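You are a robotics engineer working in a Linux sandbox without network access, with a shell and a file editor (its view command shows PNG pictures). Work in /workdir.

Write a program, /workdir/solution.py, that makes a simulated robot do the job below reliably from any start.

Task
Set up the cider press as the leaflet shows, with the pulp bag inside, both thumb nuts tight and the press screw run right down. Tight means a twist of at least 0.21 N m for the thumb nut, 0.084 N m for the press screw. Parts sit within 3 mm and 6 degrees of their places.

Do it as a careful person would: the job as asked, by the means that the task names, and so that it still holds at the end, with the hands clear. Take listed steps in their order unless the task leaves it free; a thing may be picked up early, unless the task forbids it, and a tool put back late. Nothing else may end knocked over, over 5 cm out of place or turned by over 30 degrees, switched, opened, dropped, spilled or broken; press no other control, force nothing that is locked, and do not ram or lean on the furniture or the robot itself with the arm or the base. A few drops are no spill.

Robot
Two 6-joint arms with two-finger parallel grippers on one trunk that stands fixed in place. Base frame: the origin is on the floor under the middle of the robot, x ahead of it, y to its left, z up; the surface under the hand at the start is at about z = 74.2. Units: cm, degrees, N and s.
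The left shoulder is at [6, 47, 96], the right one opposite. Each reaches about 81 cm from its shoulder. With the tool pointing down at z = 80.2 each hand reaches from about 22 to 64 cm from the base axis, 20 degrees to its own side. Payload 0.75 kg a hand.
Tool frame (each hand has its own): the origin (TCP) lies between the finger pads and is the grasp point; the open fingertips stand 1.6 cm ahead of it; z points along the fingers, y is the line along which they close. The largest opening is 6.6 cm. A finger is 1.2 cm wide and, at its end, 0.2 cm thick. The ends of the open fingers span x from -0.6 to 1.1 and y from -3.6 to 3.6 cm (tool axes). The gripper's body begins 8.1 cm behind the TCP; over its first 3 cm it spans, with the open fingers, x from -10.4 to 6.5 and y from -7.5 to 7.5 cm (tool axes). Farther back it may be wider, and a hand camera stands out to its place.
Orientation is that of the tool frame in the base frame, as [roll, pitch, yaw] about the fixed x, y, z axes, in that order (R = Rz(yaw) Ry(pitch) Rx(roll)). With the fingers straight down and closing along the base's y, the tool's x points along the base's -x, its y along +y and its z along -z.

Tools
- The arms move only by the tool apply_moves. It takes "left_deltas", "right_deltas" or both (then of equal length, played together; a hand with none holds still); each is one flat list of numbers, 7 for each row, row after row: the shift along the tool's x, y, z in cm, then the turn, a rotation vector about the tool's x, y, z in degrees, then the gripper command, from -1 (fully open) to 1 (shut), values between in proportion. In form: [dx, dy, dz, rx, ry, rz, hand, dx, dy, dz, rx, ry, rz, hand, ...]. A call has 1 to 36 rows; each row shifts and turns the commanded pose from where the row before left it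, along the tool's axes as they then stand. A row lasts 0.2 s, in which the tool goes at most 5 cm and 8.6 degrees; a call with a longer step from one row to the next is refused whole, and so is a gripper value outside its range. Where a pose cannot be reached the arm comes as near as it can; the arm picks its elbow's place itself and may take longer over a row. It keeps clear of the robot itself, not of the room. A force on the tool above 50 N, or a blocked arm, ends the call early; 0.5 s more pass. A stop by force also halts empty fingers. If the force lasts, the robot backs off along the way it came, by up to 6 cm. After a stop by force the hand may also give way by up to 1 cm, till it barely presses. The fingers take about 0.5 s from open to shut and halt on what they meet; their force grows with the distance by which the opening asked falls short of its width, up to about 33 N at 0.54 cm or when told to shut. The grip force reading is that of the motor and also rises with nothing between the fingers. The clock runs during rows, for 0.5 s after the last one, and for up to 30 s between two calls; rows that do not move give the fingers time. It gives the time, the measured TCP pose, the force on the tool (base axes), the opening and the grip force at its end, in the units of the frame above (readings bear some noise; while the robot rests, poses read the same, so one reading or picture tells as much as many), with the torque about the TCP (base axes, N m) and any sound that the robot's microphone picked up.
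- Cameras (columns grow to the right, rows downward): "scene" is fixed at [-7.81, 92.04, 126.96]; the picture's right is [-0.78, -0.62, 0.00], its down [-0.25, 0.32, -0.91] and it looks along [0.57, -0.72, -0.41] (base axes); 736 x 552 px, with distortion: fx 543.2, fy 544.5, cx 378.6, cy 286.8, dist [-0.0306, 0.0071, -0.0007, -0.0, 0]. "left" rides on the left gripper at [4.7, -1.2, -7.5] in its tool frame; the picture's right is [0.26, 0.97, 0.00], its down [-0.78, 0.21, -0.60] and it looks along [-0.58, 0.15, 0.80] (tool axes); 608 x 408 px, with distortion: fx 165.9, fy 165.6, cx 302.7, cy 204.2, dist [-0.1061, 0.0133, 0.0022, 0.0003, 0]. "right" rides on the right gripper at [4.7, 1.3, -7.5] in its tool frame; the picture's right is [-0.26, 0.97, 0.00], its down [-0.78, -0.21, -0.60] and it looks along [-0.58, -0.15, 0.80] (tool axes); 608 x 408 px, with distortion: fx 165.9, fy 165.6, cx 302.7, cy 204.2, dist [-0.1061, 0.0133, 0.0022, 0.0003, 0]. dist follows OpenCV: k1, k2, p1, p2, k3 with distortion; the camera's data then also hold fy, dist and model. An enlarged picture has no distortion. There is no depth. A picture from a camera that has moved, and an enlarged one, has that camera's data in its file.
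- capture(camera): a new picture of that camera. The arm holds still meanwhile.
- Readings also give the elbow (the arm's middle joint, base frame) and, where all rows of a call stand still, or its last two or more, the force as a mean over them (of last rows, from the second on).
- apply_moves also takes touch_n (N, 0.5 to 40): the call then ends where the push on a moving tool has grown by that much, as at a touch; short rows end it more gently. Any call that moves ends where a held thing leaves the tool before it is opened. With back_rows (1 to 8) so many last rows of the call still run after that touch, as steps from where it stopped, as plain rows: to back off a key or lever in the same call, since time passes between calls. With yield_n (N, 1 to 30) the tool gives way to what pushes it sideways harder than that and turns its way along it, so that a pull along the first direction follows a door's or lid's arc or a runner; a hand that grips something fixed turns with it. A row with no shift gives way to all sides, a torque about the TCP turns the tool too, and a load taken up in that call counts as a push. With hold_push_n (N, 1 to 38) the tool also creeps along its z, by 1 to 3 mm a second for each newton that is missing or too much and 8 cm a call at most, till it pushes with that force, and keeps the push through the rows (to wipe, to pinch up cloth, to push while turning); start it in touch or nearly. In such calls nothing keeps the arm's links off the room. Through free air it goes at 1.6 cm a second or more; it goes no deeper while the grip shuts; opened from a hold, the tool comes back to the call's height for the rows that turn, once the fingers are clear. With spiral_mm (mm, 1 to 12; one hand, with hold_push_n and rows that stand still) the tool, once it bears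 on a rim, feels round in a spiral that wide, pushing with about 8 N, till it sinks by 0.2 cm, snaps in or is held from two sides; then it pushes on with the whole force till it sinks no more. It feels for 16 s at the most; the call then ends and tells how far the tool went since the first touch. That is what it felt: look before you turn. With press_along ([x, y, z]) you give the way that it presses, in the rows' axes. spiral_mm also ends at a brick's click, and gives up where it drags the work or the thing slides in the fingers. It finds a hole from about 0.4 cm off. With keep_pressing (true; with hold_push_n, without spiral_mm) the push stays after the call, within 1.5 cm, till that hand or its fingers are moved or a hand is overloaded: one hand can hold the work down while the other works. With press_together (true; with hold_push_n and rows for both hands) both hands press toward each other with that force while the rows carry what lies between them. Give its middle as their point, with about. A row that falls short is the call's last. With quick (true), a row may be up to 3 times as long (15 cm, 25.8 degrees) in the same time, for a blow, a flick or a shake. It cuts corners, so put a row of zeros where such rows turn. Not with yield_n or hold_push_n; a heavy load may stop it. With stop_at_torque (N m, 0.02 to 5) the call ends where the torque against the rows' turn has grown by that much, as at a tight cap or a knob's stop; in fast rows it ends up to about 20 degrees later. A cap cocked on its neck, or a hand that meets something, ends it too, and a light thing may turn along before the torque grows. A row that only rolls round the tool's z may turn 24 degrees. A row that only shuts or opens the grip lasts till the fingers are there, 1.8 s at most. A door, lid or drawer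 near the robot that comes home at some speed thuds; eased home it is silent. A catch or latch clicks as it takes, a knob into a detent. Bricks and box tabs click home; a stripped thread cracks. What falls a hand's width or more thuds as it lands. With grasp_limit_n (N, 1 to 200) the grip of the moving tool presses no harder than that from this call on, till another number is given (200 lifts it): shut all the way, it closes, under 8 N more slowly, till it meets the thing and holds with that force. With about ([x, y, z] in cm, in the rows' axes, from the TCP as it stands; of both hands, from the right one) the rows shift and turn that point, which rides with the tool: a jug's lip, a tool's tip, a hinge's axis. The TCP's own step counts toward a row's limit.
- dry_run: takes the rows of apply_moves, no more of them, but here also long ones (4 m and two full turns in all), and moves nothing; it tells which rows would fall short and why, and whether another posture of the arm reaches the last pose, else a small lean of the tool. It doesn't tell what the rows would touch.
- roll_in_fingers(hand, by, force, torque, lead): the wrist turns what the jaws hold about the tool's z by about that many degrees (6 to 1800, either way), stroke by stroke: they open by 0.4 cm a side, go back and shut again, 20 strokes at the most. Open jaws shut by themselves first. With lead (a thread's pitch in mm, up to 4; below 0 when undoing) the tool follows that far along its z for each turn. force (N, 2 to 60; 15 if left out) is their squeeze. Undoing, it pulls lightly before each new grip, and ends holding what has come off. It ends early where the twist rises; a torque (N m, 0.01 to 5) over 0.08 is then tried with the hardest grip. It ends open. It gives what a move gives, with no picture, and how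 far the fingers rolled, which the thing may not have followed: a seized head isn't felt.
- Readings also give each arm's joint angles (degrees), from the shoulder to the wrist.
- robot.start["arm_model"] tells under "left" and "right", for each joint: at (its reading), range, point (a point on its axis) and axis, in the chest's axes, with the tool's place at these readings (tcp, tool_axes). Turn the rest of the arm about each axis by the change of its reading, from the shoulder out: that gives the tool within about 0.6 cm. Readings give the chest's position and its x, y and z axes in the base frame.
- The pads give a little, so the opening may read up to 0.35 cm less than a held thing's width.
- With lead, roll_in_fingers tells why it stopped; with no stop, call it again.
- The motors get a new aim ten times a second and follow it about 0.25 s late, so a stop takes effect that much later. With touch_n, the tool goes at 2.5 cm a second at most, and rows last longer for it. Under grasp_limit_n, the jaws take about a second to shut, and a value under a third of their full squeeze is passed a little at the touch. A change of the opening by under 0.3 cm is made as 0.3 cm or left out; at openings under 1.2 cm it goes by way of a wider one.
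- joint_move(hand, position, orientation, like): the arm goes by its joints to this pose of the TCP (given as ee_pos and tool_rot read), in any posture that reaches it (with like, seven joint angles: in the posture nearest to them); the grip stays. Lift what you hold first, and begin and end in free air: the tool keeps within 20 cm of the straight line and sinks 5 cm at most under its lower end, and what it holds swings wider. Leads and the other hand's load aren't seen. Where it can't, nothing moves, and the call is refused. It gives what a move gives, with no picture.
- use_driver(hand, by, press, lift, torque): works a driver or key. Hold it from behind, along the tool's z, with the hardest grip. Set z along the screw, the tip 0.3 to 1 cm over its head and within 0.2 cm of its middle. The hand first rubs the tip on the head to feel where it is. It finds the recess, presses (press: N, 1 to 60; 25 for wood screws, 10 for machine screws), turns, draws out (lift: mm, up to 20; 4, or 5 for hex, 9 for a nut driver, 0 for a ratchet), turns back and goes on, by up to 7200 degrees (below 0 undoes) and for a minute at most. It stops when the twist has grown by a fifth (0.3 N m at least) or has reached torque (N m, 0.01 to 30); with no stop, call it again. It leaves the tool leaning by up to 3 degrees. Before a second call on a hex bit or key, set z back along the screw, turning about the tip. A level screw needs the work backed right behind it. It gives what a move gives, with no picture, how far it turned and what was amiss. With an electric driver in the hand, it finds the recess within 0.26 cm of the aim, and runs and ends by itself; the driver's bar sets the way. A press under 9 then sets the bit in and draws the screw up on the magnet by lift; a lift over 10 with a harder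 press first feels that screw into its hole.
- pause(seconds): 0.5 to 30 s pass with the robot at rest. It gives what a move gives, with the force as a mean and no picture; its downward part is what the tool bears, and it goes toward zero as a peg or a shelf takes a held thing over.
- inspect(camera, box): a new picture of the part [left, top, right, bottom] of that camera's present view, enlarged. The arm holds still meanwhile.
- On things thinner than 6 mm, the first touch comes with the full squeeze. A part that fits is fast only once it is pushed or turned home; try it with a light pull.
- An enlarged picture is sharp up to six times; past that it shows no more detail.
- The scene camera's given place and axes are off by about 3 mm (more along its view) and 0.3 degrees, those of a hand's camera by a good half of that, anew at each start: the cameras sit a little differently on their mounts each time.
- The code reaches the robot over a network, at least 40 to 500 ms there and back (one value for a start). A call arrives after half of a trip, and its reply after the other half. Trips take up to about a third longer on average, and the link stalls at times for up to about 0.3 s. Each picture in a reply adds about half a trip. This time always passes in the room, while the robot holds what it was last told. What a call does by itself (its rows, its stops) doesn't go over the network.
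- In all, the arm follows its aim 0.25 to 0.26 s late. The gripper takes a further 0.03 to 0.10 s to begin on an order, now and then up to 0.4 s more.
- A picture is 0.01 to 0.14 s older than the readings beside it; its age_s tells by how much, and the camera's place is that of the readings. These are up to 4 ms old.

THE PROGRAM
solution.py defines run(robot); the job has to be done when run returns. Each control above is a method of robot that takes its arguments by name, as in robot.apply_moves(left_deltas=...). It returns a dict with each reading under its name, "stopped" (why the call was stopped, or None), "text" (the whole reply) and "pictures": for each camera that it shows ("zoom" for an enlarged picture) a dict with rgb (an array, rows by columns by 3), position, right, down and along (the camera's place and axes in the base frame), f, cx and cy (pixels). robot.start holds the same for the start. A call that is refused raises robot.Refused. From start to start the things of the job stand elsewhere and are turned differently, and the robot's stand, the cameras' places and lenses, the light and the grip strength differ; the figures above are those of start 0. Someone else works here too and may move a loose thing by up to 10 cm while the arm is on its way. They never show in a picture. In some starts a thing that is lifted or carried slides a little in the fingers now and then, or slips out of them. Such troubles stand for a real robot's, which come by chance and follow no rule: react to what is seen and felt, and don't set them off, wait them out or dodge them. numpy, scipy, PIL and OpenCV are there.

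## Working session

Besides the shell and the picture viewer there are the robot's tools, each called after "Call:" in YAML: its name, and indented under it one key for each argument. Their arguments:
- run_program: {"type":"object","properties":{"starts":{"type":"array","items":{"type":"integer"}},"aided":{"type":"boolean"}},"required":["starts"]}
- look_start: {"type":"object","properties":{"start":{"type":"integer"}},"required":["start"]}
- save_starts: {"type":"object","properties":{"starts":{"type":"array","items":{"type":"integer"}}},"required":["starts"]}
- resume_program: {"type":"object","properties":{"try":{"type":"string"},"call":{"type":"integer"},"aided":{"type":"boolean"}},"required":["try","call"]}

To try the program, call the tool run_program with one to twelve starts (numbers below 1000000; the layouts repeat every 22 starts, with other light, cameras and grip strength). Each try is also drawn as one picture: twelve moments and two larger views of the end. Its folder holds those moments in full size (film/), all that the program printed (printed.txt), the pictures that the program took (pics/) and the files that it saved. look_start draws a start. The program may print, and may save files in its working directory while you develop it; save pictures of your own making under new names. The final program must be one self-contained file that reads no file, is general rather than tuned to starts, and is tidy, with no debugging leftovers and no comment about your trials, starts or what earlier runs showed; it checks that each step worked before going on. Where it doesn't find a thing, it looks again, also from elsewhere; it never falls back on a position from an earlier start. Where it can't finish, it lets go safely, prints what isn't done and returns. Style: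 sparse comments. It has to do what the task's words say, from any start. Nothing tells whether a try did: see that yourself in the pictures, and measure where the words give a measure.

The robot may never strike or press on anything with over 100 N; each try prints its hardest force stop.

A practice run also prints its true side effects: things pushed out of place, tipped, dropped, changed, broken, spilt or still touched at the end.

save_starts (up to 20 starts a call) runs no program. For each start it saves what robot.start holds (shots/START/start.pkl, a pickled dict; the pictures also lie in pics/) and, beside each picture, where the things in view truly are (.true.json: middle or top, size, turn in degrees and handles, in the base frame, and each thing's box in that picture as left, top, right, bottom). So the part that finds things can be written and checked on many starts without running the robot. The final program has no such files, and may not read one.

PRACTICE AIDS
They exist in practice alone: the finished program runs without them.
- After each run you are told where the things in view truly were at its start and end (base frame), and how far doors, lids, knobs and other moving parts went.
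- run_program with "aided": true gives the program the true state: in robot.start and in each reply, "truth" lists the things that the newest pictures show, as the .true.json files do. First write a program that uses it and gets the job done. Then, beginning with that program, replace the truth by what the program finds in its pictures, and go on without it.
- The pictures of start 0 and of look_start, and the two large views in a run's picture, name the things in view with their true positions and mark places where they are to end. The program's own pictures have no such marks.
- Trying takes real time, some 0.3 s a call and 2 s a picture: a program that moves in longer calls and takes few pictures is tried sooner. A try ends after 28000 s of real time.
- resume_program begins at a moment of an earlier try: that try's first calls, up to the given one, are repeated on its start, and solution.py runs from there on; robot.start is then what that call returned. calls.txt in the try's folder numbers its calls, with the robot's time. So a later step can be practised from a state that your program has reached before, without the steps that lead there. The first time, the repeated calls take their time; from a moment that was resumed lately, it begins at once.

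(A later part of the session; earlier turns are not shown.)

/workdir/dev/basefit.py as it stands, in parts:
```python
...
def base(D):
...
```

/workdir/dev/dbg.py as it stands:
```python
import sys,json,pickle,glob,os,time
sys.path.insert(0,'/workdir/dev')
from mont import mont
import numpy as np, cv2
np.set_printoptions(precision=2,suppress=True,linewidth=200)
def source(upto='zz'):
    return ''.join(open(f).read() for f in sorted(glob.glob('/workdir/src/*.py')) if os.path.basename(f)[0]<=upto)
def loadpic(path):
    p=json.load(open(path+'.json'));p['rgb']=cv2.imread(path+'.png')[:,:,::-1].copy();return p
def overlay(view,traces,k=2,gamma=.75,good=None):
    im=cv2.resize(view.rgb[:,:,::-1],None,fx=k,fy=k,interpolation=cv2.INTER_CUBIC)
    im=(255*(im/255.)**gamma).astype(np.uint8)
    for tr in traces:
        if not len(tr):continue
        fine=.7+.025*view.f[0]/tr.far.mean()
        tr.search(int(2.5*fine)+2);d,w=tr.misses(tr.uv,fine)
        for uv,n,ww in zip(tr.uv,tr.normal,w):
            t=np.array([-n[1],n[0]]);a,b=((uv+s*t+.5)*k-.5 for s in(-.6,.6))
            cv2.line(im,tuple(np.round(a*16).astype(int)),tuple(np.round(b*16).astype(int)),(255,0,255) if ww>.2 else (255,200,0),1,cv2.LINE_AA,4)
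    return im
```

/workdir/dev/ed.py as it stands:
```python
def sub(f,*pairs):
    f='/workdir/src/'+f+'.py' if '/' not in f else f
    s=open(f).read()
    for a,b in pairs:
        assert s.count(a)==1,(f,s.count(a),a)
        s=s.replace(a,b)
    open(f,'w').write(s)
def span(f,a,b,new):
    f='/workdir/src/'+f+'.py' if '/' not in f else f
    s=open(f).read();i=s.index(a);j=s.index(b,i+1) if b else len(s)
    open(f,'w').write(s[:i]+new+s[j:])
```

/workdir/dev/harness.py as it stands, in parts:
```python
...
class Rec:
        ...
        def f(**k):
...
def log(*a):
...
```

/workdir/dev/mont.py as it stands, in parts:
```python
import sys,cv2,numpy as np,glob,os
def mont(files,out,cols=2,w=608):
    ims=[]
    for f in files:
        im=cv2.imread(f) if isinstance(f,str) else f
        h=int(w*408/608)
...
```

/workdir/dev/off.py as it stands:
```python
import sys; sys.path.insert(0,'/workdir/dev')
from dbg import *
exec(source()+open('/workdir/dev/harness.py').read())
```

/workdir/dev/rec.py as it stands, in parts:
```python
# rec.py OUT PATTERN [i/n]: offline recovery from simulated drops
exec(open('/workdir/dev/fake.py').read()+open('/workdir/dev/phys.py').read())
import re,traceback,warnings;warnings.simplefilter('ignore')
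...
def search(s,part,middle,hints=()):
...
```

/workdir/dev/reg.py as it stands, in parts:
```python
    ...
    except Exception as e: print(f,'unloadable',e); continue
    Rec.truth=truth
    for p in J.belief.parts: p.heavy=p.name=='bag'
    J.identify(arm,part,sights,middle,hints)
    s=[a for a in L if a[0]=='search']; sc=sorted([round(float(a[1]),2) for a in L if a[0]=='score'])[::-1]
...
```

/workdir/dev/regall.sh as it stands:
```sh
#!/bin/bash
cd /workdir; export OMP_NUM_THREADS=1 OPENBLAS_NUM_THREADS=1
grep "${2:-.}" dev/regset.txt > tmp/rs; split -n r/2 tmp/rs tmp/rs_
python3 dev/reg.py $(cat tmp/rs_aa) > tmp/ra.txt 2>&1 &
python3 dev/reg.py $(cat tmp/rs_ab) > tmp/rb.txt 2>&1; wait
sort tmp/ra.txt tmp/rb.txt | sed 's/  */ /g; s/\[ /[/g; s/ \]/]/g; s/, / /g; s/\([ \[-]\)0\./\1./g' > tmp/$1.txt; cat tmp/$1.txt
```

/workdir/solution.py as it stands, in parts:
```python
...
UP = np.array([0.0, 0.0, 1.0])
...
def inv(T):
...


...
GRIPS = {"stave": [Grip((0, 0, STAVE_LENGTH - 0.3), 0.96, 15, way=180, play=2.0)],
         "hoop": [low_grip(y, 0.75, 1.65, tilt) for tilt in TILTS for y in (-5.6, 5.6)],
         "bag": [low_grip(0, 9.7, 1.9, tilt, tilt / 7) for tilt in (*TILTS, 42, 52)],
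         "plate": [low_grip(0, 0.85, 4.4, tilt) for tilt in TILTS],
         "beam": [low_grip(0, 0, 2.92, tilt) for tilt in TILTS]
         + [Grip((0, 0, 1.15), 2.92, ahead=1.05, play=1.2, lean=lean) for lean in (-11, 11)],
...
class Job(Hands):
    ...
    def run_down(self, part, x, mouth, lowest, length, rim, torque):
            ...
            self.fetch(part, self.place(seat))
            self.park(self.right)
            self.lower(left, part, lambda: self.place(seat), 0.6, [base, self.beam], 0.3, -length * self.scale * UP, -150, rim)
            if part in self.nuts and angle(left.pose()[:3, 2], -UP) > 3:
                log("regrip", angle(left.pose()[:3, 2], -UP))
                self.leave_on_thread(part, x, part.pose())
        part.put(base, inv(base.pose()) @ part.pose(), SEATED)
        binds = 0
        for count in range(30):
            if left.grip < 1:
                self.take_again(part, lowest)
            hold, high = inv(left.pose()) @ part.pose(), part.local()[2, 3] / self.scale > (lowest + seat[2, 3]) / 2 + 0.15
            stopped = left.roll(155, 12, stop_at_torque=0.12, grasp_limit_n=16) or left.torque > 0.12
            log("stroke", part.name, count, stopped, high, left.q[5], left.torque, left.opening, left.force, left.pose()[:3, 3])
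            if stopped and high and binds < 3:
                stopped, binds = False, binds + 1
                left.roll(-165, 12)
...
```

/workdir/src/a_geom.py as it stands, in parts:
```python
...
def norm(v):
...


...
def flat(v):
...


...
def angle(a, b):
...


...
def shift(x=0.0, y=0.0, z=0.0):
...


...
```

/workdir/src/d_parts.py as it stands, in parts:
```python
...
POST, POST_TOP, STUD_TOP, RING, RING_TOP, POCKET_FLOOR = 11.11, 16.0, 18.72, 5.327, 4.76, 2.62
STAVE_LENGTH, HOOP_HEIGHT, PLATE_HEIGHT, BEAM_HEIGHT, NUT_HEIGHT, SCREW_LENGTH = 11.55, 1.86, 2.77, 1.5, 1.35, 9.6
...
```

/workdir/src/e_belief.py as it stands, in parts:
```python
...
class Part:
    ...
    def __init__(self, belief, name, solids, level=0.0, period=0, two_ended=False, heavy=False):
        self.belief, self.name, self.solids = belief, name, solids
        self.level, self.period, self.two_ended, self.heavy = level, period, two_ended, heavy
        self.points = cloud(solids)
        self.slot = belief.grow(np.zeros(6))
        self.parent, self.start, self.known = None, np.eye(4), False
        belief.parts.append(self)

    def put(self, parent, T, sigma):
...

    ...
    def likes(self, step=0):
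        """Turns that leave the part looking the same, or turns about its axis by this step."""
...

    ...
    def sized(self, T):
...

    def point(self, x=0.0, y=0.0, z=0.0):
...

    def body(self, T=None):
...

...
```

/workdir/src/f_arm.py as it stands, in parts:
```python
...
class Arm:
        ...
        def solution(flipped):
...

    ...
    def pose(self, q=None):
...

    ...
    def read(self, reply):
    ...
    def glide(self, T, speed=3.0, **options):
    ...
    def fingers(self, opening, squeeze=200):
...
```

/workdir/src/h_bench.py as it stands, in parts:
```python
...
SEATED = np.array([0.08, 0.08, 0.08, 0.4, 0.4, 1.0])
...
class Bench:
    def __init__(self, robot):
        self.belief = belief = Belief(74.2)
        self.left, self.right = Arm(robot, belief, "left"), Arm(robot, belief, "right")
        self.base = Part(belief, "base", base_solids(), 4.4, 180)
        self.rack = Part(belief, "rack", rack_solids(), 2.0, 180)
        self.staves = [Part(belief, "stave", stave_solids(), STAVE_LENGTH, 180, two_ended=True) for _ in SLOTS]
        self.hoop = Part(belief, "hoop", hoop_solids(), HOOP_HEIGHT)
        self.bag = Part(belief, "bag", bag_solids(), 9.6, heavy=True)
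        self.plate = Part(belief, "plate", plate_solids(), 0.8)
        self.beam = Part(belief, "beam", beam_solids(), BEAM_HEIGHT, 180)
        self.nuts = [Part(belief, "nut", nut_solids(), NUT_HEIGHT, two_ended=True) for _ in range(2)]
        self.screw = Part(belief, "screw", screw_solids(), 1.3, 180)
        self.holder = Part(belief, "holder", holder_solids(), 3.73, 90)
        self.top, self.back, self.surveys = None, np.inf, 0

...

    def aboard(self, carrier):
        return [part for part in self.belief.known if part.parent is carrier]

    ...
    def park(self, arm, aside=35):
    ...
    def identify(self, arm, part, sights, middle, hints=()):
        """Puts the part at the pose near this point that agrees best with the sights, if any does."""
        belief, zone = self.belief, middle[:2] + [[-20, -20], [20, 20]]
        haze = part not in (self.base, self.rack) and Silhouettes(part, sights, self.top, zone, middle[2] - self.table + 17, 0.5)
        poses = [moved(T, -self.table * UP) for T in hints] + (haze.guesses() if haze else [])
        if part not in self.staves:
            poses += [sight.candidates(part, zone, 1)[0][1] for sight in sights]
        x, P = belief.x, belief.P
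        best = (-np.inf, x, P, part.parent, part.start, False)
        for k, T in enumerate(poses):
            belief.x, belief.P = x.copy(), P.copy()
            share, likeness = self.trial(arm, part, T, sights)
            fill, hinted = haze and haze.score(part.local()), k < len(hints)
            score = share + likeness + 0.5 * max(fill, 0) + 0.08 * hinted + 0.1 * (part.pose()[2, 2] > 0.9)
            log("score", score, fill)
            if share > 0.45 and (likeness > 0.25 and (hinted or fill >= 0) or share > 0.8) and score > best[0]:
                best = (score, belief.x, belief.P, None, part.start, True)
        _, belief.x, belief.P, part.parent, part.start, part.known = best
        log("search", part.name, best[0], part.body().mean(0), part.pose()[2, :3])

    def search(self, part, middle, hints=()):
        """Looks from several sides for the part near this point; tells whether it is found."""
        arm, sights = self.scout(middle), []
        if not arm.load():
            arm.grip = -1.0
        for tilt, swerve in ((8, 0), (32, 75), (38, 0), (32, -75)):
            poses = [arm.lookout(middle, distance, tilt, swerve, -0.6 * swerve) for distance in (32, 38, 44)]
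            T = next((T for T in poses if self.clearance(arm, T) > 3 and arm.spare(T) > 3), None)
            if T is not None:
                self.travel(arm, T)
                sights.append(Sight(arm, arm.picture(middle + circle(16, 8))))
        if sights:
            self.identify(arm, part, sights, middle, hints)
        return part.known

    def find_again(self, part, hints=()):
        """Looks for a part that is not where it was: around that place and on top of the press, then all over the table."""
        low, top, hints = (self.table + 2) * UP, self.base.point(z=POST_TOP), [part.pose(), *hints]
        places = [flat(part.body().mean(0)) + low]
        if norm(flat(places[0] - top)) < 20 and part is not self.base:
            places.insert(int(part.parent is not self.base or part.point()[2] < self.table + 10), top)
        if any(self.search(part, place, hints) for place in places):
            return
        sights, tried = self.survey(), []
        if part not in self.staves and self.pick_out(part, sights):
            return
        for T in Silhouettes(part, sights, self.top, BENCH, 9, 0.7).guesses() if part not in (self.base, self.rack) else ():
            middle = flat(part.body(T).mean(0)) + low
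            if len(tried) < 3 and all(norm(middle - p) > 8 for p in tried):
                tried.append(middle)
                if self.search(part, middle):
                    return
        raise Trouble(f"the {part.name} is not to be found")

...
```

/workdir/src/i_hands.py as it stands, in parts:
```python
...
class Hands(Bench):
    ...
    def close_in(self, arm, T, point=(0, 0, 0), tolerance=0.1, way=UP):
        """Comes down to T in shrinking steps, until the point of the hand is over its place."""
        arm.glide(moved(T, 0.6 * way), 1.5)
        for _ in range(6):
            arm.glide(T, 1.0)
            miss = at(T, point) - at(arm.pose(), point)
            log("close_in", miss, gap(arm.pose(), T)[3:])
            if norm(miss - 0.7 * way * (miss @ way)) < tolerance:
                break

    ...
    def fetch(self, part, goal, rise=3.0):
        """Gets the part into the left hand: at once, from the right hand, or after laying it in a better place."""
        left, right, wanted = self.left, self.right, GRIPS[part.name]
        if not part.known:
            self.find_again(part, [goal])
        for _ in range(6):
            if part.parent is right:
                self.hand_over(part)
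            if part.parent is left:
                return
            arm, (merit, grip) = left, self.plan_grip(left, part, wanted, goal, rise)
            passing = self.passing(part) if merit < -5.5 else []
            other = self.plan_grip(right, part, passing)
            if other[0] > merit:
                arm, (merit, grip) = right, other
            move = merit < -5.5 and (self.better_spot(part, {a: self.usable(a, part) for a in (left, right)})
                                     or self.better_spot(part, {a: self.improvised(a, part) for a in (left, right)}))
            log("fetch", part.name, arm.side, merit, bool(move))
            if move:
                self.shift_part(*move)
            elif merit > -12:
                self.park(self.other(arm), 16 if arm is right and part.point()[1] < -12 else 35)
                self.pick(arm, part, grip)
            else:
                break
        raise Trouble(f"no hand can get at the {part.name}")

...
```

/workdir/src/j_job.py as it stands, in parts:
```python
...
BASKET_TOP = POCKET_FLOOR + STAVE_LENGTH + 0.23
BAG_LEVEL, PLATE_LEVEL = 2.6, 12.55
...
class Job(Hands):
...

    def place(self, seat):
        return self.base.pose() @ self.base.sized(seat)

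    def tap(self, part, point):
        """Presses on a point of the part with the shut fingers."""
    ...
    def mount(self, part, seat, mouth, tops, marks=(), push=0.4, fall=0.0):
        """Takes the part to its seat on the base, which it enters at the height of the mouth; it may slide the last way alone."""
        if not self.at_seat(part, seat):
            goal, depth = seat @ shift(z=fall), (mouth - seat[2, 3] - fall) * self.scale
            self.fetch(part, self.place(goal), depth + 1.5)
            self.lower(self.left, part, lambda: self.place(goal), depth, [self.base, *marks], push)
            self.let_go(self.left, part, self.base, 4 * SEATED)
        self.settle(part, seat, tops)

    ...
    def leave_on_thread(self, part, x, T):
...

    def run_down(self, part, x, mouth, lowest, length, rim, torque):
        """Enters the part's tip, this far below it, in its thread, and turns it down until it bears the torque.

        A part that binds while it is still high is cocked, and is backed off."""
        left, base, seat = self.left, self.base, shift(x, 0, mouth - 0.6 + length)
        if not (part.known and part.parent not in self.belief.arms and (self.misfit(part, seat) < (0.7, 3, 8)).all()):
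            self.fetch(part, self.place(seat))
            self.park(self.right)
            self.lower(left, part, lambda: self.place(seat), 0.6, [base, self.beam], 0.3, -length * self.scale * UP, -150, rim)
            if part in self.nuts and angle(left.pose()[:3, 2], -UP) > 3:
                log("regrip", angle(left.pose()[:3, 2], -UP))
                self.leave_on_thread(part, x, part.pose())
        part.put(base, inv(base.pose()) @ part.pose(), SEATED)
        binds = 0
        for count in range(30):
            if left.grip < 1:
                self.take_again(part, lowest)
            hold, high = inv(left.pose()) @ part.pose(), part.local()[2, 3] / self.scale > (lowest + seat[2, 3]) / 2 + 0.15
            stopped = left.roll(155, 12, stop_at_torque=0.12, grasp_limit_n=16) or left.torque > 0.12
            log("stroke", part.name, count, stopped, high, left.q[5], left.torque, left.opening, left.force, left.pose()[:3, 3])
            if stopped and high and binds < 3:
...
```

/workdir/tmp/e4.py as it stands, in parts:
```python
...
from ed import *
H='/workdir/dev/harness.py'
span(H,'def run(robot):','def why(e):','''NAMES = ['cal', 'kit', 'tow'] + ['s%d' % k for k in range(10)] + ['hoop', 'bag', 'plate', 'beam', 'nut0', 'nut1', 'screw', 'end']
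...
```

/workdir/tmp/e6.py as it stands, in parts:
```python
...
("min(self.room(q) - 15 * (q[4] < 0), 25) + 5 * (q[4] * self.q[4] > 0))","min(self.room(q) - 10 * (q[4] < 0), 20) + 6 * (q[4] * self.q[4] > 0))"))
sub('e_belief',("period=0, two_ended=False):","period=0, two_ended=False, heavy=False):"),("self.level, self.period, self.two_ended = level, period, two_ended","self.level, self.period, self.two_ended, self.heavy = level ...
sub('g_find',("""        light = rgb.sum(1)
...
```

```bash
cd /workdir && cp -r src bak/src_026b && cat > tmp/e.py <<'EOF'
import sys; sys.path.insert(0,'/workdir/dev')
from ed import *
sub('h_bench',
("""            score = share + likeness + 0.5 * max(fill, 0) + 0.08 * hinted + 0.1 * (part.pose()[2, 2] > 0.9)
            log("score", score, fill)
            if share > 0.45 and (likeness > 0.25 and (hinted or fill >= 0) or share > 0.8) and score > best[0]:
""","""            upright = part.pose()[2, 2]
            score = 2 * share + 0.5 * likeness + 0.5 * max(fill, 0) + 0.1 * hinted + 0.12 * (upright > 0.9)
            log("score", score, fill)
            plain = share > 0.8 or share > 0.45 and likeness > 0.25 and (hinted or fill >= 0)
            if plain and score > best[0] and not (part.heavy and upright < -0.3):
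"""),
("""    def search(self, part, middle, hints=()):
        \"\"\"Looks from several sides for the part near this point; tells whether it is found.\"\"\"
""","""    def search(self, part, middle, hints=(), final=False):
        \"\"\"Looks from several sides for the part near this point; tells whether it is found.\"\"\"
"""),
("""            self.identify(arm, part, sights, middle, hints)
        return part.known
""","""            self.identify(arm, part, sights, middle, hints)
        if part.known and not final and norm(flat(part.body().mean(0) - middle)) > 9:
            part.known = False
            return self.search(part, part.body().mean(0), [part.pose()], True)
        return part.known
"""),
("""        low, top, hints = (self.table + 2) * UP, self.base.point(z=POST_TOP), [part.pose(), *hints]
""","""        low, top = (self.table + 2) * UP, self.base.point(z=POST_TOP)
        hints = [part.pose(), *hints] + ([] if part.seat is None else [self.place(part.seat)])
"""),
("""    def aboard(self, carrier):""","""    def place(self, seat):
        return self.base.pose() @ self.base.sized(seat)

    def aboard(self, carrier):"""))
sub('e_belief',("self.parent, self.start, self.known = None, np.eye(4), False\n        belief","self.parent, self.start, self.known, self.seat = None, np.eye(4), False, None\n        belief"))
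sub('j_job',("""    def place(self, seat):
        return self.base.pose() @ self.base.sized(seat)

""",""),
("""            self.fetch(part, self.place(goal), depth + 1.5)
""","""            self.fetch(part, self.place(goal), depth + 1.5)
            part.seat = seat
"""),
("""            self.fetch(part, self.place(seat))
            self.park(self.right)
""","""            self.fetch(part, self.place(seat))
            part.seat = seat
            self.park(self.right)
"""),
("""            if part in self.nuts and angle(left.pose()[:3, 2], -UP) > 3:
                log("regrip", angle(left.pose()[:3, 2], -UP))
                self.leave_on_thread(part, x, part.pose())
""","""            if angle(left.pose()[:3, 2], -UP) > 3:
                log("regrip", angle(left.pose()[:3, 2], -UP))
                if part is self.screw:
                    self.straighten(part)
                else:
                    self.leave_on_thread(part, x, part.pose())
"""),
("""    def run_down(self,""","""    def straighten(self, part):
        \"\"\"Brings the hand in line with a part that has slid in it, under a light squeeze.\"\"\"
        left = self.left
        T = min((part.pose() @ like @ GRIPS[part.name][0].pose(self.scale) for like in part.likes()), key=left.off)
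        part.put(self.base, inv(self.base.pose()) @ part.pose(), SEATED)
        left.fingers(left.held + 0.4)
        left.glide(T, 1.0, free=False)
        left.fingers(0)

    def run_down(self,"""))
sub('i_hands',("""        if not part.known:
            self.find_again(part, [goal])
        for _ in range(6):
""","""        for _ in range(6):
            if not part.known:
                self.find_again(part)
"""))
EOF
python3 tmp/e.py && cat src/d_parts.py | sed -n 1,140p
```

```text
# ---------------------------------------------------------------- the kit, for a beam 26 cm long

POST, POST_TOP, STUD_TOP, RING, RING_TOP, POCKET_FLOOR = 11.11, 16.0, 18.72, 5.327, 4.76, 2.62
STAVE_LENGTH, HOOP_HEIGHT, PLATE_HEIGHT, BEAM_HEIGHT, NUT_HEIGHT, SCREW_LENGTH = 11.55, 1.86, 2.77, 1.5, 1.35, 9.6
POCKETS = [frame(rz(108 + 36 * k), RING * bearing(18 + 36 * k)) for k in range(10)]
SLOTS = [shift(5.4 * (k // 2 - 2), 3.84 * (-1) ** k, 1.0) for k in range(10)]


def base_solids():
    def wall(z0, z1, material, mouths=(), **kw):
        inner = Prism(circle(4.704, 10)[:, :2], z0 - 1, z1 + 1, DARK, traced=False)
        return Prism(circle(6.515, 10)[:, :2], z0, z1, material, holes=[inner, *mouths], **kw)

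    throat = RING_TOP - 0.22
    funnel = [(a * (1.293 + e), b * (0.517 + e), throat + e) for a in (-1, 1) for b in (-1, 1) for e in (-0.01, 0.24)]
    top = wall(throat, RING_TOP, SHINY, [Hull(funnel, SHINY, T=T, traced=False) for T in POCKETS])
    top.lines = top.lines[:10] + Prism(circle(4.704, 10)[:, :2], 0, RING_TOP, DARK).lines[:10]
    top.lines += [at(T, line) for T in POCKETS for line in block(1.293, 0.517, 0, throat, HOLE).lines[:4]]
    solids = [top, wall(2, throat, DARK, traced=False),
              Rod(9.293, 3.87, 3.97, DARK, holes=[Rod(9.04, 0, 9, DARK, traced=False)]),
              Rod(9.1, 1.9, 3.87, DARK, holes=[Rod(8.9, 2.3, 9, DARK, traced=False)], traced=False),
              Rod(8.0, 0, 2, DARK, traced=False), block(13.0, 2.257, 0, 1.66, DARK)]
    for side in (-1, 1):
        T = shift(side * POST)
        solids += [Rod(0.677, 2.4, POST_TOP, STEEL, T=T), Rod(0.389, POST_TOP, STUD_TOP, STEEL, T=T),
                   Rod(1.1, 1.66, 2.4, DARK, T=T, traced=False),
                   block(1.3, 1.2, 2.1, 3.8, UNKNOWN, T=shift(y=side * 10.2), traced=False)]
    return solids


def stave_solids():
    shaft, core = block(1.252, 0.482, 0.22, STAVE_LENGTH - 0.22, WOOD), block(1.13, 0.355, 0, STAVE_LENGTH, WOOD)
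    stave = Hull(np.r_[shaft.points, core.points], WOOD, creases=True)
    stave.lines = shaft.lines + core.lines[:8]
    return [stave]


def rack_solids():
    return [block(13.45, 6.0, 0, 1.03, RACK)] + [block(13.45, 1.22, 1.03, 2.6, RACK, T=shift(y=y)) for y in (-3.84, 3.84)]


def hoop_solids():
    flange = HOOP_HEIGHT - 0.23
    return [Rod(6.45, flange, HOOP_HEIGHT, STEEL, holes=[Rod(4.85, flange - 0.001, HOOP_HEIGHT + 0.001, STEEL)]),
            Rod(6.45, 0, flange, STEEL, holes=[Rod(6.2, -1, 9, HOLE, traced=False)])]


def bag_solids():
    return [Rod(4.24, 0.4, 8.65, CLOTH), Rod(3.97, 8.65, 9.6, CLOTH), Rod(0.92, 10.25, 10.72, RED),
            Rod(0.78, 9.6, 11.6, CLOTH, traced=False), Rod(1.1, 11.6, 11.87, CLOTH)]


def plate_solids():
    return [Rod(4.63, 0, 0.77, DARK, creases=True), Rod(2.2, 0.77, 2.6, DARK, creases=True),
            Rod(2.03, 2.6, PLATE_HEIGHT, DARK, creases=True)]


def beam_solids():
    holes = [Rod(0.455, -0.001, BEAM_HEIGHT + 0.001, HOLE, T=shift(x)) for x in (-POST, POST)]
    bore = [Rod(0.72, BEAM_HEIGHT, 1.64, HOLE), Rod(0.92, 1.64, 1.841, BRASS, traced=False)]
    return [block(13.0, 1.459, 0, BEAM_HEIGHT, RED, holes=holes, creases=True),
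            Rod(1.33, BEAM_HEIGHT, 1.84, BRASS, holes=bore)]


def nut_solids():
    return [Rod(1.355, 1.25, NUT_HEIGHT, BRASS, holes=[Rod(0.414, 1.249, NUT_HEIGHT + 0.001, HOLE)], creases=True),
            Rod(1.42, 0.1, 1.25, BRASS, holes=[Rod(0.414, 0, 2, HOLE, traced=False)])]


def screw_solids():
    return [Rod(1.34, -1.01, 1.01, RED, creases=True), Rod(1.155, -1.2, 1.2, RED, creases=True),
            Rod(0.6, -SCREW_LENGTH, -1.2, STEEL), Rod(0.385, -4.27, 4.27, STEEL, T=frame(turn([0, 90, 0])))]


def holder_solids():
    return [block(3.21, 3.21, 0, 3.73, RACK, holes=[Rod(0.71, 3.6, 3.731, HOLE)])]


def finger_solids(opening):
    return [Hull((FINGER + [0, opening / 2, 0]) * [1, side, 1], UNKNOWN, traced=False) for side in (1, -1)]


def body_solids():
    far = [(-10.4, -9.6), (-11.6, -12.5), (-7.7, -14.5), (-6.35, -11.4), (-2, -12), (-2, -15)]
    near = [(6.5, -8.5), (5.5, -6.9), (3, -8.5), (3, -11)]
    cameras = [Hull([(x, y, z) for x, z in corners for y in (-2.6, 2.6)], UNKNOWN) for corners in (far, near)]
    return [block(3, 7.5, -11, -7.95, UNKNOWN), block(3, 4, -22, -11, UNKNOWN)] + cameras


def cloud(solids, spacing=1.0):
    """Points spread through the solids, their corners among them."""
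    points = []
    for solid in solids:
        P = at(solid.T, solid.points)
        i, j = np.triu_indices(len(P), 1)
        points += [P] + [P[i] + (P[j] - P[i]) * t for t in np.arange(1, 12) / 12]
    P = np.concatenate(points)
    return P[np.unique(np.c_[np.round(P / spacing), P[:, 1] < 0], axis=0, return_index=True)[1]]


def skin(solids, count):
    """Points spread over the surface of the solids, with its normals and materials there."""
    def depths(P):
        return np.array([solid.distance(P) for solid in solids])

    corners = cloud(solids)
    P = np.random.default_rng(0).uniform(corners.min(0) - 0.2, corners.max(0) + 0.2, (80000, 3))
    P = P[np.abs(depths(P).min(0) + 0.03) < 0.03]
    N = np.transpose([depths(P + 1e-4 * e).min(0) - depths(P).min(0) for e in np.eye(3)]) * 1e4
    picks = vq(kmeans2(np.c_[P, 2 * N], np.c_[P, 2 * N][:count], minit="matrix")[0], np.c_[P, 2 * N])[0]
    return P[picks], N[picks], [solids[k].material for k in depths(P[picks]).argmin(0)]


def lying(x, y=0, spin=0, height=0.0):
    return frame(turn([x, y, 0]) @ rz(spin), height * UP)


# The ways in which a part may rest on the table, the usual one first.
RESTS = {"stave": [lying(90, height=0.48), lying(0, 90, height=1.25), lying(0)],
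         "hoop": [lying(0), lying(180, height=HOOP_HEIGHT)],
         "bag": [lying(0), lying(90, height=4.24)],
         "plate": [lying(0), lying(90, height=4.63), lying(180, height=PLATE_HEIGHT)],
         "beam": [lying(0), lying(90, height=1.46), lying(180, height=1.84)],
         "nut": [lying(0), lying(90, height=1.42)],
         "screw": [lying(85, height=1.34)]}
FINGER = np.array([(x, y, z) for xs, ys, z in (((-0.45, 0.9), (0.04, 0.3), 1.65), ((-2.6, 2.9), (0.6, 2.4), -4.6),
                                               ((-2.8, 2.9), (0.7, 2.6), -5.6), ((-2, 2.1), (0.8, 2.8), -8))
                   for x in xs for y in ys])
BODY, OPEN_FINGERS = body_solids(), finger_solids(3)
FINGER_CLOUD, BODY_CLOUD = cloud(finger_solids(0)[:1]), cloud(BODY, 1.5)
```

```bash
cd /workdir && cat > tmp/e.py <<'EOF'
import sys; sys.path.insert(0,'/workdir/dev')
from ed import *
sub('e_belief',("self.parent, self.start, self.known, self.seat = None, np.eye(4), False, None\n","self.parent, self.start, self.known = None, np.eye(4), False\n"))
sub('h_bench',("""        hints = [part.pose(), *hints] + ([] if part.seat is None else [self.place(part.seat)])
""","""        hints = [part.pose(), *hints, *map(self.place, self.bound.get(part, ()))]
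"""),("self.top, self.back, self.surveys = None, np.inf, 0","self.top, self.back, self.surveys, self.bound = None, np.inf, 0, {}"))
s=open('/workdir/src/j_job.py').read().replace("part.seat = seat","self.bound = {part: [seat]}"); open('/workdir/src/j_job.py','w').write(s)
sub('j_job',("""        part.put(self.base, inv(self.base.pose()) @ part.pose(), SEATED)
        left.fingers(left.held + 0.4)
        left.glide(T, 1.0, free=False)
        left.fingers(0)
""","""        part.put(self.base, inv(self.base.pose()) @ part.pose(), SEATED)
        left.fingers(0, 6)
        left.glide(T, 1.0, free=False)
"""))
EOF
python3 tmp/e.py && sed -i 's/    Rec.truth=truth$/    Rec.truth=truth; J.bound={}/' dev/reg.py && time dev/regall.sh r3 > /dev/null; python3 - <<'EOF'
import re
a={l.split()[0]:l.strip() for l in open('/workdir/tmp/r2.txt')}
b={l.split()[0]:l.strip() for l in open('/workdir/tmp/r3.txt')}
def key(l):
    m=re.search(r' z (.*) \d+s$',l); return m.group(1) if m else 'NOT'
n=0
for k in b:
    if k not in a or key(a[k])!=key(b[k]): print(' old',key(a.get(k,''))); print('new',b[k]); n+=1
print(n,len(b))
EOF
```

```text
 old 3.7 [.06 1. .] [-. .2 .2] tilt 90/90
new 021s6:0348_stave [2.79 2.78] sh [.88 .92 .99 .77] fill 1.20 z 4.0 [-.04 1. .] [-. .2 .4] tilt 90/90 7s
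 old .1 [.01 .01 1.] [-.3 .1 .3] tilt 0/1
new 021s9:0142_plate [2.98 2.98] sh [.95 .92 .86 .97] fill 1.01 z .1 [.01 -.01 1.] [-.3 .1 .3] tilt 0/1 9s
 old .1 [-. . 1.] [-. -.2 .3] tilt 0/0
new 022s5:0668_beam [2.83 2.82] sh [.98 .88 .94] fill .94 z .2 [-.01 .01 1.] [-.1 -.2 .4] tilt 0/1 9s
 old 2.8 [. . 1.] [-. .1 .3] tilt 0/0
new 025s44:0277_stave [2.35 2.35] sh [.87 .74 .88 .89] fill .53 z 2.9 [. . 1.] [-. .1 .4] tilt 0/0 8s
 old 11.9 [-.03 -.01 1.] [.1 -.1 .1] tilt 0/2
new 025s44:0672_hoop [2.54 2.53] sh [.81 .9 .75 .94] fill .60 z 11.9 [-.03 -. 1.] [.1 -.1 .1] tilt 0/2 8s
 old 11.5 [.2 .16 .97] [.1 . .1] tilt 16/15
new 025s49:0645_hoop [2.28 2.25] sh [.76 .77 .51 .82] fill .43 z 11.4 [.21 -.15 .96] [.1 . .1] tilt 16/15 8s
 old 7.3 [.54 -.61 -.57] [2.4 1. -4.5] tilt 45/125
new 025s51:0739_bag NOT FOUND [1.39 1.39] 8s
 old 9.2 [.61 -.29 -.74] [2.8 .4 -2.6] tilt 45/138
new 025s51:0747_bag NOT FOUND [1.73 1.55] 9s
 old -.1 [-. -.04 1.] [.1 -.1 -.3] tilt 4/2
new 025s54:0665_hoop [2.08 2.08] sh [.77 .85 .73 .92] fill .07 z -.1 [.03 -.02 1.] [.1 -.1 -.2] tilt 4/2 7s
 old 13.0 [.12 -.04 .99] [-. .1 1.] tilt 0/7
new 025s55:0767_plate [2.26 2.23] sh [.65 .86 .91 .8] fill .43 z 12.2 [.02 -.02 -1.] [-. .2 -.5] tilt 0/178 10s
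10 57
real	3m46.546s
user	7m18.795s
sys	0m3.905s
```

```bash
cd /workdir && export OMP_NUM_THREADS=1 OPENBLAS_NUM_THREADS=1 && python3 - <<'EOF'
import sys; sys.path.insert(0,'/workdir/dev')
from ed import *
sub('/workdir/dev/reg.py',("    J.identify(arm,part,sights,middle,hints)","""    seat={'hoop':shift(z=BASKET_TOP-HOOP_HEIGHT),'bag':shift(z=BAG_LEVEL),'plate':shift(z=PLATE_LEVEL),'beam':shift(z=POST_TOP)}.get(part.name)
    if seat is not None and int(f[5:8])<26: hints=[*hints,J.place(seat)]
    J.identify(arm,part,sights,middle,hints)"""))
EOF
python3 dev/reg.py -v runs/025_start55/id_0767_plate.pkl | cut -c1-200; dev/regall.sh r4 'plate\|bag'
```

```text
#0 t0 guesses [0.57, 0.56, 0.56, 0.56, 0.52, 0.52, -0.04, -0.04, -0.11, -0.12, -0.13, -0.13]
#0 t0 trial plate [36.51 14.25 88.48] [ 0.12 -0.04  0.99] [[0.54, 0.43, 0.7, 0.42, 0.62], [0.84, 0.86, 0.88, 0.42, 0.87]]
#0 t0      trial  TE[0.05 0.08 0.97] tilt 0/7
#0 t0 score 2.0217915728698634 0.3907388359884604
#0 t0 trial plate [36.59 14.1  87.77] [0.14 0.02 0.99] [[0.69, 0.5, 0.73, 0.65, 0.62], [0.9, 0.85, 0.83, 0.48, 0.9]]
#0 t0      trial  TE[ 0.12 -0.04  0.25] tilt 0/8
#0 t0 score 2.1469119557304412 0.4494407469460732
#0 t0 trial plate [36.37 14.18 88.32] [0.07 0.22 0.97] [[0.47, 0.39, 0.71, 0.35, 0.56], [0.89, 0.88, 0.78, 0.44, 0.88]]
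#0 t0      trial  TE[-0.17  0.09  0.78] tilt 0/13
#0 t0 score 1.8566478540446396 0.40631064177606535
#0 t0 trial plate [36.62 14.12 87.79] [0.02 0.15 0.99] [[0.62, 0.61, 0.79, 0.6, 0.56], [0.87, 0.85, 0.82, 0.42, 0.89]]
#0 t0      trial  TE[ 0.1  -0.02  0.27] tilt 0/9
#0 t0 score 2.0093198055096213 0.42169389343447006
#0 t0 trial plate [36.58 14.17 87.87] [0.08 0.07 0.99] [[0.69, 0.61, 0.86, 0.61, 0.59], [0.86, 0.85, 0.84, 0.45, 0.91]]
#0 t0      trial  TE[ 0.08 -0.02  0.35] tilt 0/6
#0 t0 score 2.0923274344701714 0.4529771120247187
#0 t0 trial plate [36.62 14.13 88.01] [0.04 0.17 0.98] [[0.6, 0.39, 0.66, 0.57, 0.66], [0.86, 0.86, 0.79, 0.43, 0.89]]
#0 t0      trial  TE[ 0.09 -0.01  0.49] tilt 0/10
#0 t0 score 1.9423215224105852 0.4330170847239742
#0 t0 trial plate [36.49 14.33 88.14] [ 0.   -0.03 -1.  ] [[1.0, 0.65, 0.85, 0.91, 0.75], [0.79, 0.83, 0.76, 0.42, 0.82]]
#0 t0      trial  TE[ 0.04  0.09 -0.54] tilt 0/178
#0 t0 score 2.2310525903755574 0.45315121029457606
#0 t0 trial plate [36.42 14.35 88.16] [ 0.02 -0.02 -1.  ] [[1.0, 0.65, 0.86, 0.91, 0.8], [0.8, 0.84, 0.74, 0.43, 0.82]]
#0 t0      trial  TE[ 0.    0.09 -0.52] tilt 0/178
#0 t0 score 2.2567640535188334 0.4274479005842561
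#0 t0 trial plate [18.67  6.18 74.98] [0. 0. 1.] [[0.19, 0.0, 0.23, 0.2, 0.19], [0.33, 0.0, 0.08, 0.3, 0.33]]
#0 t0      trial 
#0 t0 score 0.6494279172096723 -0.20131774642565414
#0 t0 trial plate [35.82  6.47 74.77] [0. 0. 1.] [[0.0, 0.24, 0.38, 0.0, 0.0], [0.61, 0.41, 0.51, 0.0, 0.96]]
#0 t0      trial 
#0 t0 score 0.8418908957927816 -0.18425830294148368
#0 t0 trial plate [35.14 24.52 74.85] [-0.   -0.01  1.  ] [[0.31, 0.35, 0.16, 0.26, 0.16], [0.31, 0.37, 0.35, 0.43, 0.31]]
#0 t0      trial 
#0 t0 score 0.8231093450106179 -0.4798624120261553
#0 t0 trial plate [18.01 14.51 74.98] [0. 0. 1.] [[0.22, 0.0, 0.0, 0.17, 0.22], [0.0, 0.0, 0.0, 0.32, 0.0]]
#0 t0      trial 
#0 t0 score 0.43067297945578686 -0.2055699018619974
#0 t0 search plate 2.2567640535188334 [36.42 14.35 88.16] [ 0.02 -0.02 -1.  ]
#0 t0 found plate  TE[ 0.    0.09 -0.52] tilt 0/178
025s55:0767_plate [2.26, 2.23] sh [0.65, 0.86, 0.91, 0.8] fill 0.43 z 12.2 [ 0.02 -0.02 -1.  ] [-0.   0.2 -0.5] tilt 0/178 10s
021s9:0142_plate [2.98 2.98] sh [.95 .92 .86 .97] fill 1.01 z .1 [.01 -.01 1.] [-.3 .1 .3] tilt 0/1 10s
022s11:0687_bag [1.48 1.38] sh [.57 .64 .33 .47] fill -.15 z 2.8 [-.21 .06 .98] [-.5 -.5 1.] tilt 0/13 8s
022s6:0813_bag NOT FOUND [1.08 1.04] 8s
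022s9:0130_plate [3.01 3.01] sh [.93 .93 .74 .99] fill 1.08 z .1 [.02 -. 1.] [-.3 -.1 .3] tilt 0/1 9s
023s1:0713_plate [2.83 2.8] sh [.88 .88 .71 .79] fill 1.13 z -.1 [-.01 -.01 1.] [.1 .1 .1] tilt 0/1 10s
023s1:0735_plate [2.79 2.77] sh [.81 .87 .78 .84] fill 1.12 z -.1 [-.01 . 1.] [.1 -. .1] tilt 0/1 10s
025s47:0830_plate [1.79 1.67] sh [.44 .6 .62 .63] fill .11 z 12.6 [.11 .04 .99] [.1 .1 .3] tilt 0/7 10s
025s51:0739_bag NOT FOUND [1.39 1.39] 9s
025s51:0747_bag NOT FOUND [1.73 1.55] 9s
025s53:0815_plate [1.94 1.92] sh [.79 .81 .58 .76] fill .04 z 2.4 [.52 -.72 -.45] [.1 .1 .] tilt 116/117 10s
025s54:0154_plate [2.24 2.22] sh [.82 .77 .81 .64] fill .42 z .1 [. . 1.] [.3 .1 .3] tilt 0/0 10s
025s55:0767_plate [2.26 2.23] sh [.65 .86 .91 .8] fill .43 z 12.2 [.02 -.02 -1.] [-. .2 -.5] tilt 0/178 10s
```

```bash
cd /workdir && export OMP_NUM_THREADS=1 OPENBLAS_NUM_THREADS=1 && python3 - <<'EOF'
import sys; sys.path.insert(0,'/workdir/dev')
from ed import *
sub('h_bench',("0.1 * hinted + 0.12 * (upright > 0.9)","0.15 * hinted + 0.25 * (upright > 0.9)"))
EOF
cat tmp/t3.py; (python3 -W error::UserWarning tmp/t3.py 0 1 2 3 4 5 > tmp/t3a.txt 2>&1 &  python3 tmp/t3.py 6 7 8 9 10 11 > tmp/t3b.txt 2>&1; wait); cat tmp/t3a.txt tmp/t3b.txt | cut -c1-220 | head -70
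```

```text
exec(open('/workdir/dev/fake.py').read())
import traceback
_r=Arm.roll
def roll(s,to,step=23.5,**o):_r(s,to,step,**o);s.cnt=getattr(s,'cnt',0)+bool(o);return bool(o) and s.cnt%3==0
Arm.roll=roll
for n in map(int,sys.argv[1:]):
    J,F=kit(n);LOG.clear();t0=time.time()
    J.tighten=lambda t:True
    for name,(_,f,*a) in list(zip(NAMES,J.steps()))[2:]:
        Rec.stage=name
        try:f(*a)
        except Trouble as e:print('TROUBLE',name,e,[x.name for x in traceback.extract_tb(e.__traceback__)][1:],why(e));break
        if name=='tow':cv2.imwrite(f'/workdir/tmp/c{n:02d}.png',chart(J,3,title=str(n)));print(n,'tow t %.0f cpu %.0f'%(F.t,time.time()-t0),[l[1] for l in LOG if l[0]=='grip'])
    print(n,'t %.0f cpu %.0f flips %d'%(F.t,time.time()-t0,getattr(F,'flips',0)),' '.join('%s%s%.0f%s'%(l[1][:2],l[2][0].upper(),-l[3],'*'*l[4]) for l in LOG if l[0]=='fetch'),[round(l[1],2) for l in LOG if l[0]=='tight way'],flush=True)
0 tow t 158 cpu 5 ['nut', 'nut', 'beam', 'plate']
s1 lower best -0.3; start [ 35.   2. 103.] stave 5.9/5.9 room 31 [-53.  27.  58. -12.  79.  25.]; end [50. 17. 92.] stave 1.1/1.1 room 27 [-27.  42.  54. -20.  86. 107.]; mid [50. 17. 92.] stave 1.1/1.1 room 27 minroom 7
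s9 lower best -0.5; start [44. -2. 89.] rack 2.2/2.2 room 12 [-48.  52.  39. -15.  75.  39.]; end [44. 16. 92.] stave 0.6/0.6 room 40 [-39.  20.  91.  -2.  52. -16.]; mid [44. 16. 95.] stave 0.6/0.6 room 45 minroom 5
0 t 1293 cpu 29 flips 0 stR1 stR1 stR1 stR1 stR1 stR1 stR1 stR1 stL0 stL3 hoL1 baL1 plL1 beL2 nuL1 nuL2 scR2 [np.float64(-0.31), np.float64(-0.47)]
1 tow t 138 cpu 5 ['nut', 'nut', 'beam']
1 t 1368 cpu 28 flips 6 stR0 stR0 stR0 stR0 stR1 stR1 stR1 stR1 stR1 stR1 hoL1 baL0 plL0 beL3 nuL1 nuL1 scR2 []
2 tow t 107 cpu 5 ['nut', 'nut']
2 t 1310 cpu 27 flips 4 stR0 stR0 stR0 stR0 stR0 stR1 stR0 stR1 stR1 stR1 hoL1 baL0 plL1 beL2 nuL1 nuL1 scR5 []
3 tow t 170 cpu 5 ['nut', 'nut', 'beam', 'plate']
3 t 1390 cpu 27 flips 2 stR0 stR0 stR0 stR0 stR0 stR0 stR0 stR0 stR0 stR0 hoL1 baL1 plL0 beL1 nuL1 nuL1 scR3 []
4 tow t 183 cpu 6 ['nut', 'nut', 'beam', 'plate']
4 t 1423 cpu 28 flips 2 stR0 stR0 stR0 stR0 stR0 stR0 stR1 stR0 stR1 stR0 hoL1 baL1 plL0 beL2 nuL1 nuL1 scR2 []
5 tow t 137 cpu 6 ['nut', 'nut', 'plate']
5 t 1359 cpu 28 flips 2 stR2 stR1 stR0 stR0 stR0 stR0 stR0 stR0 stR0 stR0 hoL1 baL0 plL0 beL2 nuL2 nuL1 scR1 []
6 tow t 102 cpu 4 ['nut', 'nut']
6 t 1297 cpu 25 flips 4 stR0 stR0 stR0 stR0 stR0 stR1 stR0 stR1 stR0 stR1 hoL1 baL0 plL1 beL2 nuL2 nuL1 scR1 []
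7 tow t 136 cpu 5 ['nut', 'nut', 'beam']
7 t 1360 cpu 27 flips 4 stR0 stR0 stR0 stR0 stR0 stR1 stR0 stR1 stR1 stR1 hoL1 baL0 plL1 beL1 nuL1 nuL1 scR2 []
8 tow t 136 cpu 5 ['nut', 'nut', 'plate']
8 t 1347 cpu 27 flips 2 stR1 stR1 stR1 stR1 stR1 stR1 stR1 stR1 stR1 stR1 hoL1 baL0 plL0 beL2 nuL1 nuL1 scR5 []
9 tow t 106 cpu 4 ['nut', 'nut']
9 t 1348 cpu 26 flips 2 stR0 stR0 stR0 stR0 stR0 stR1 stR0 stR1 stR1 stR1 hoL1 baL0 plL1 beL2 nuL1 nuL2 scR103* scR2 []
10 tow t 193 cpu 7 ['nut', 'nut', 'beam', 'plate', 'nut']
s9 lower best -0.4; start [ 35.   3. 103.] base 2.0/2.0 room 35 [-54.  24.  62.  -7.  80.  26.]; end [37. 11. 92.] stave 0.6/0.6 room 42 [-51.  18.  94.   7.  54. -28.]; mid [37. 11. 96.] stave 0.6/0.6 room 49 minroom 25
10 t 1428 cpu 31 flips 4 stR0 stR0 stR0 stR0 stR0 stR0 stR0 stR0 stR0 stR0 hoL1 baL1 plL0 beL1 nuL1 nuL2 scR2 [np.float64(-0.4)]
11 tow t 143 cpu 5 ['nut', 'nut', 'plate']
11 t 1366 cpu 28 flips 4 stR0 stR0 stR0 stR0 stR0 stR0 stR0 stR0 stR0 stR0 hoL1 baL0 plL1 beL2 nuL1 nuL1 scR2 []
```

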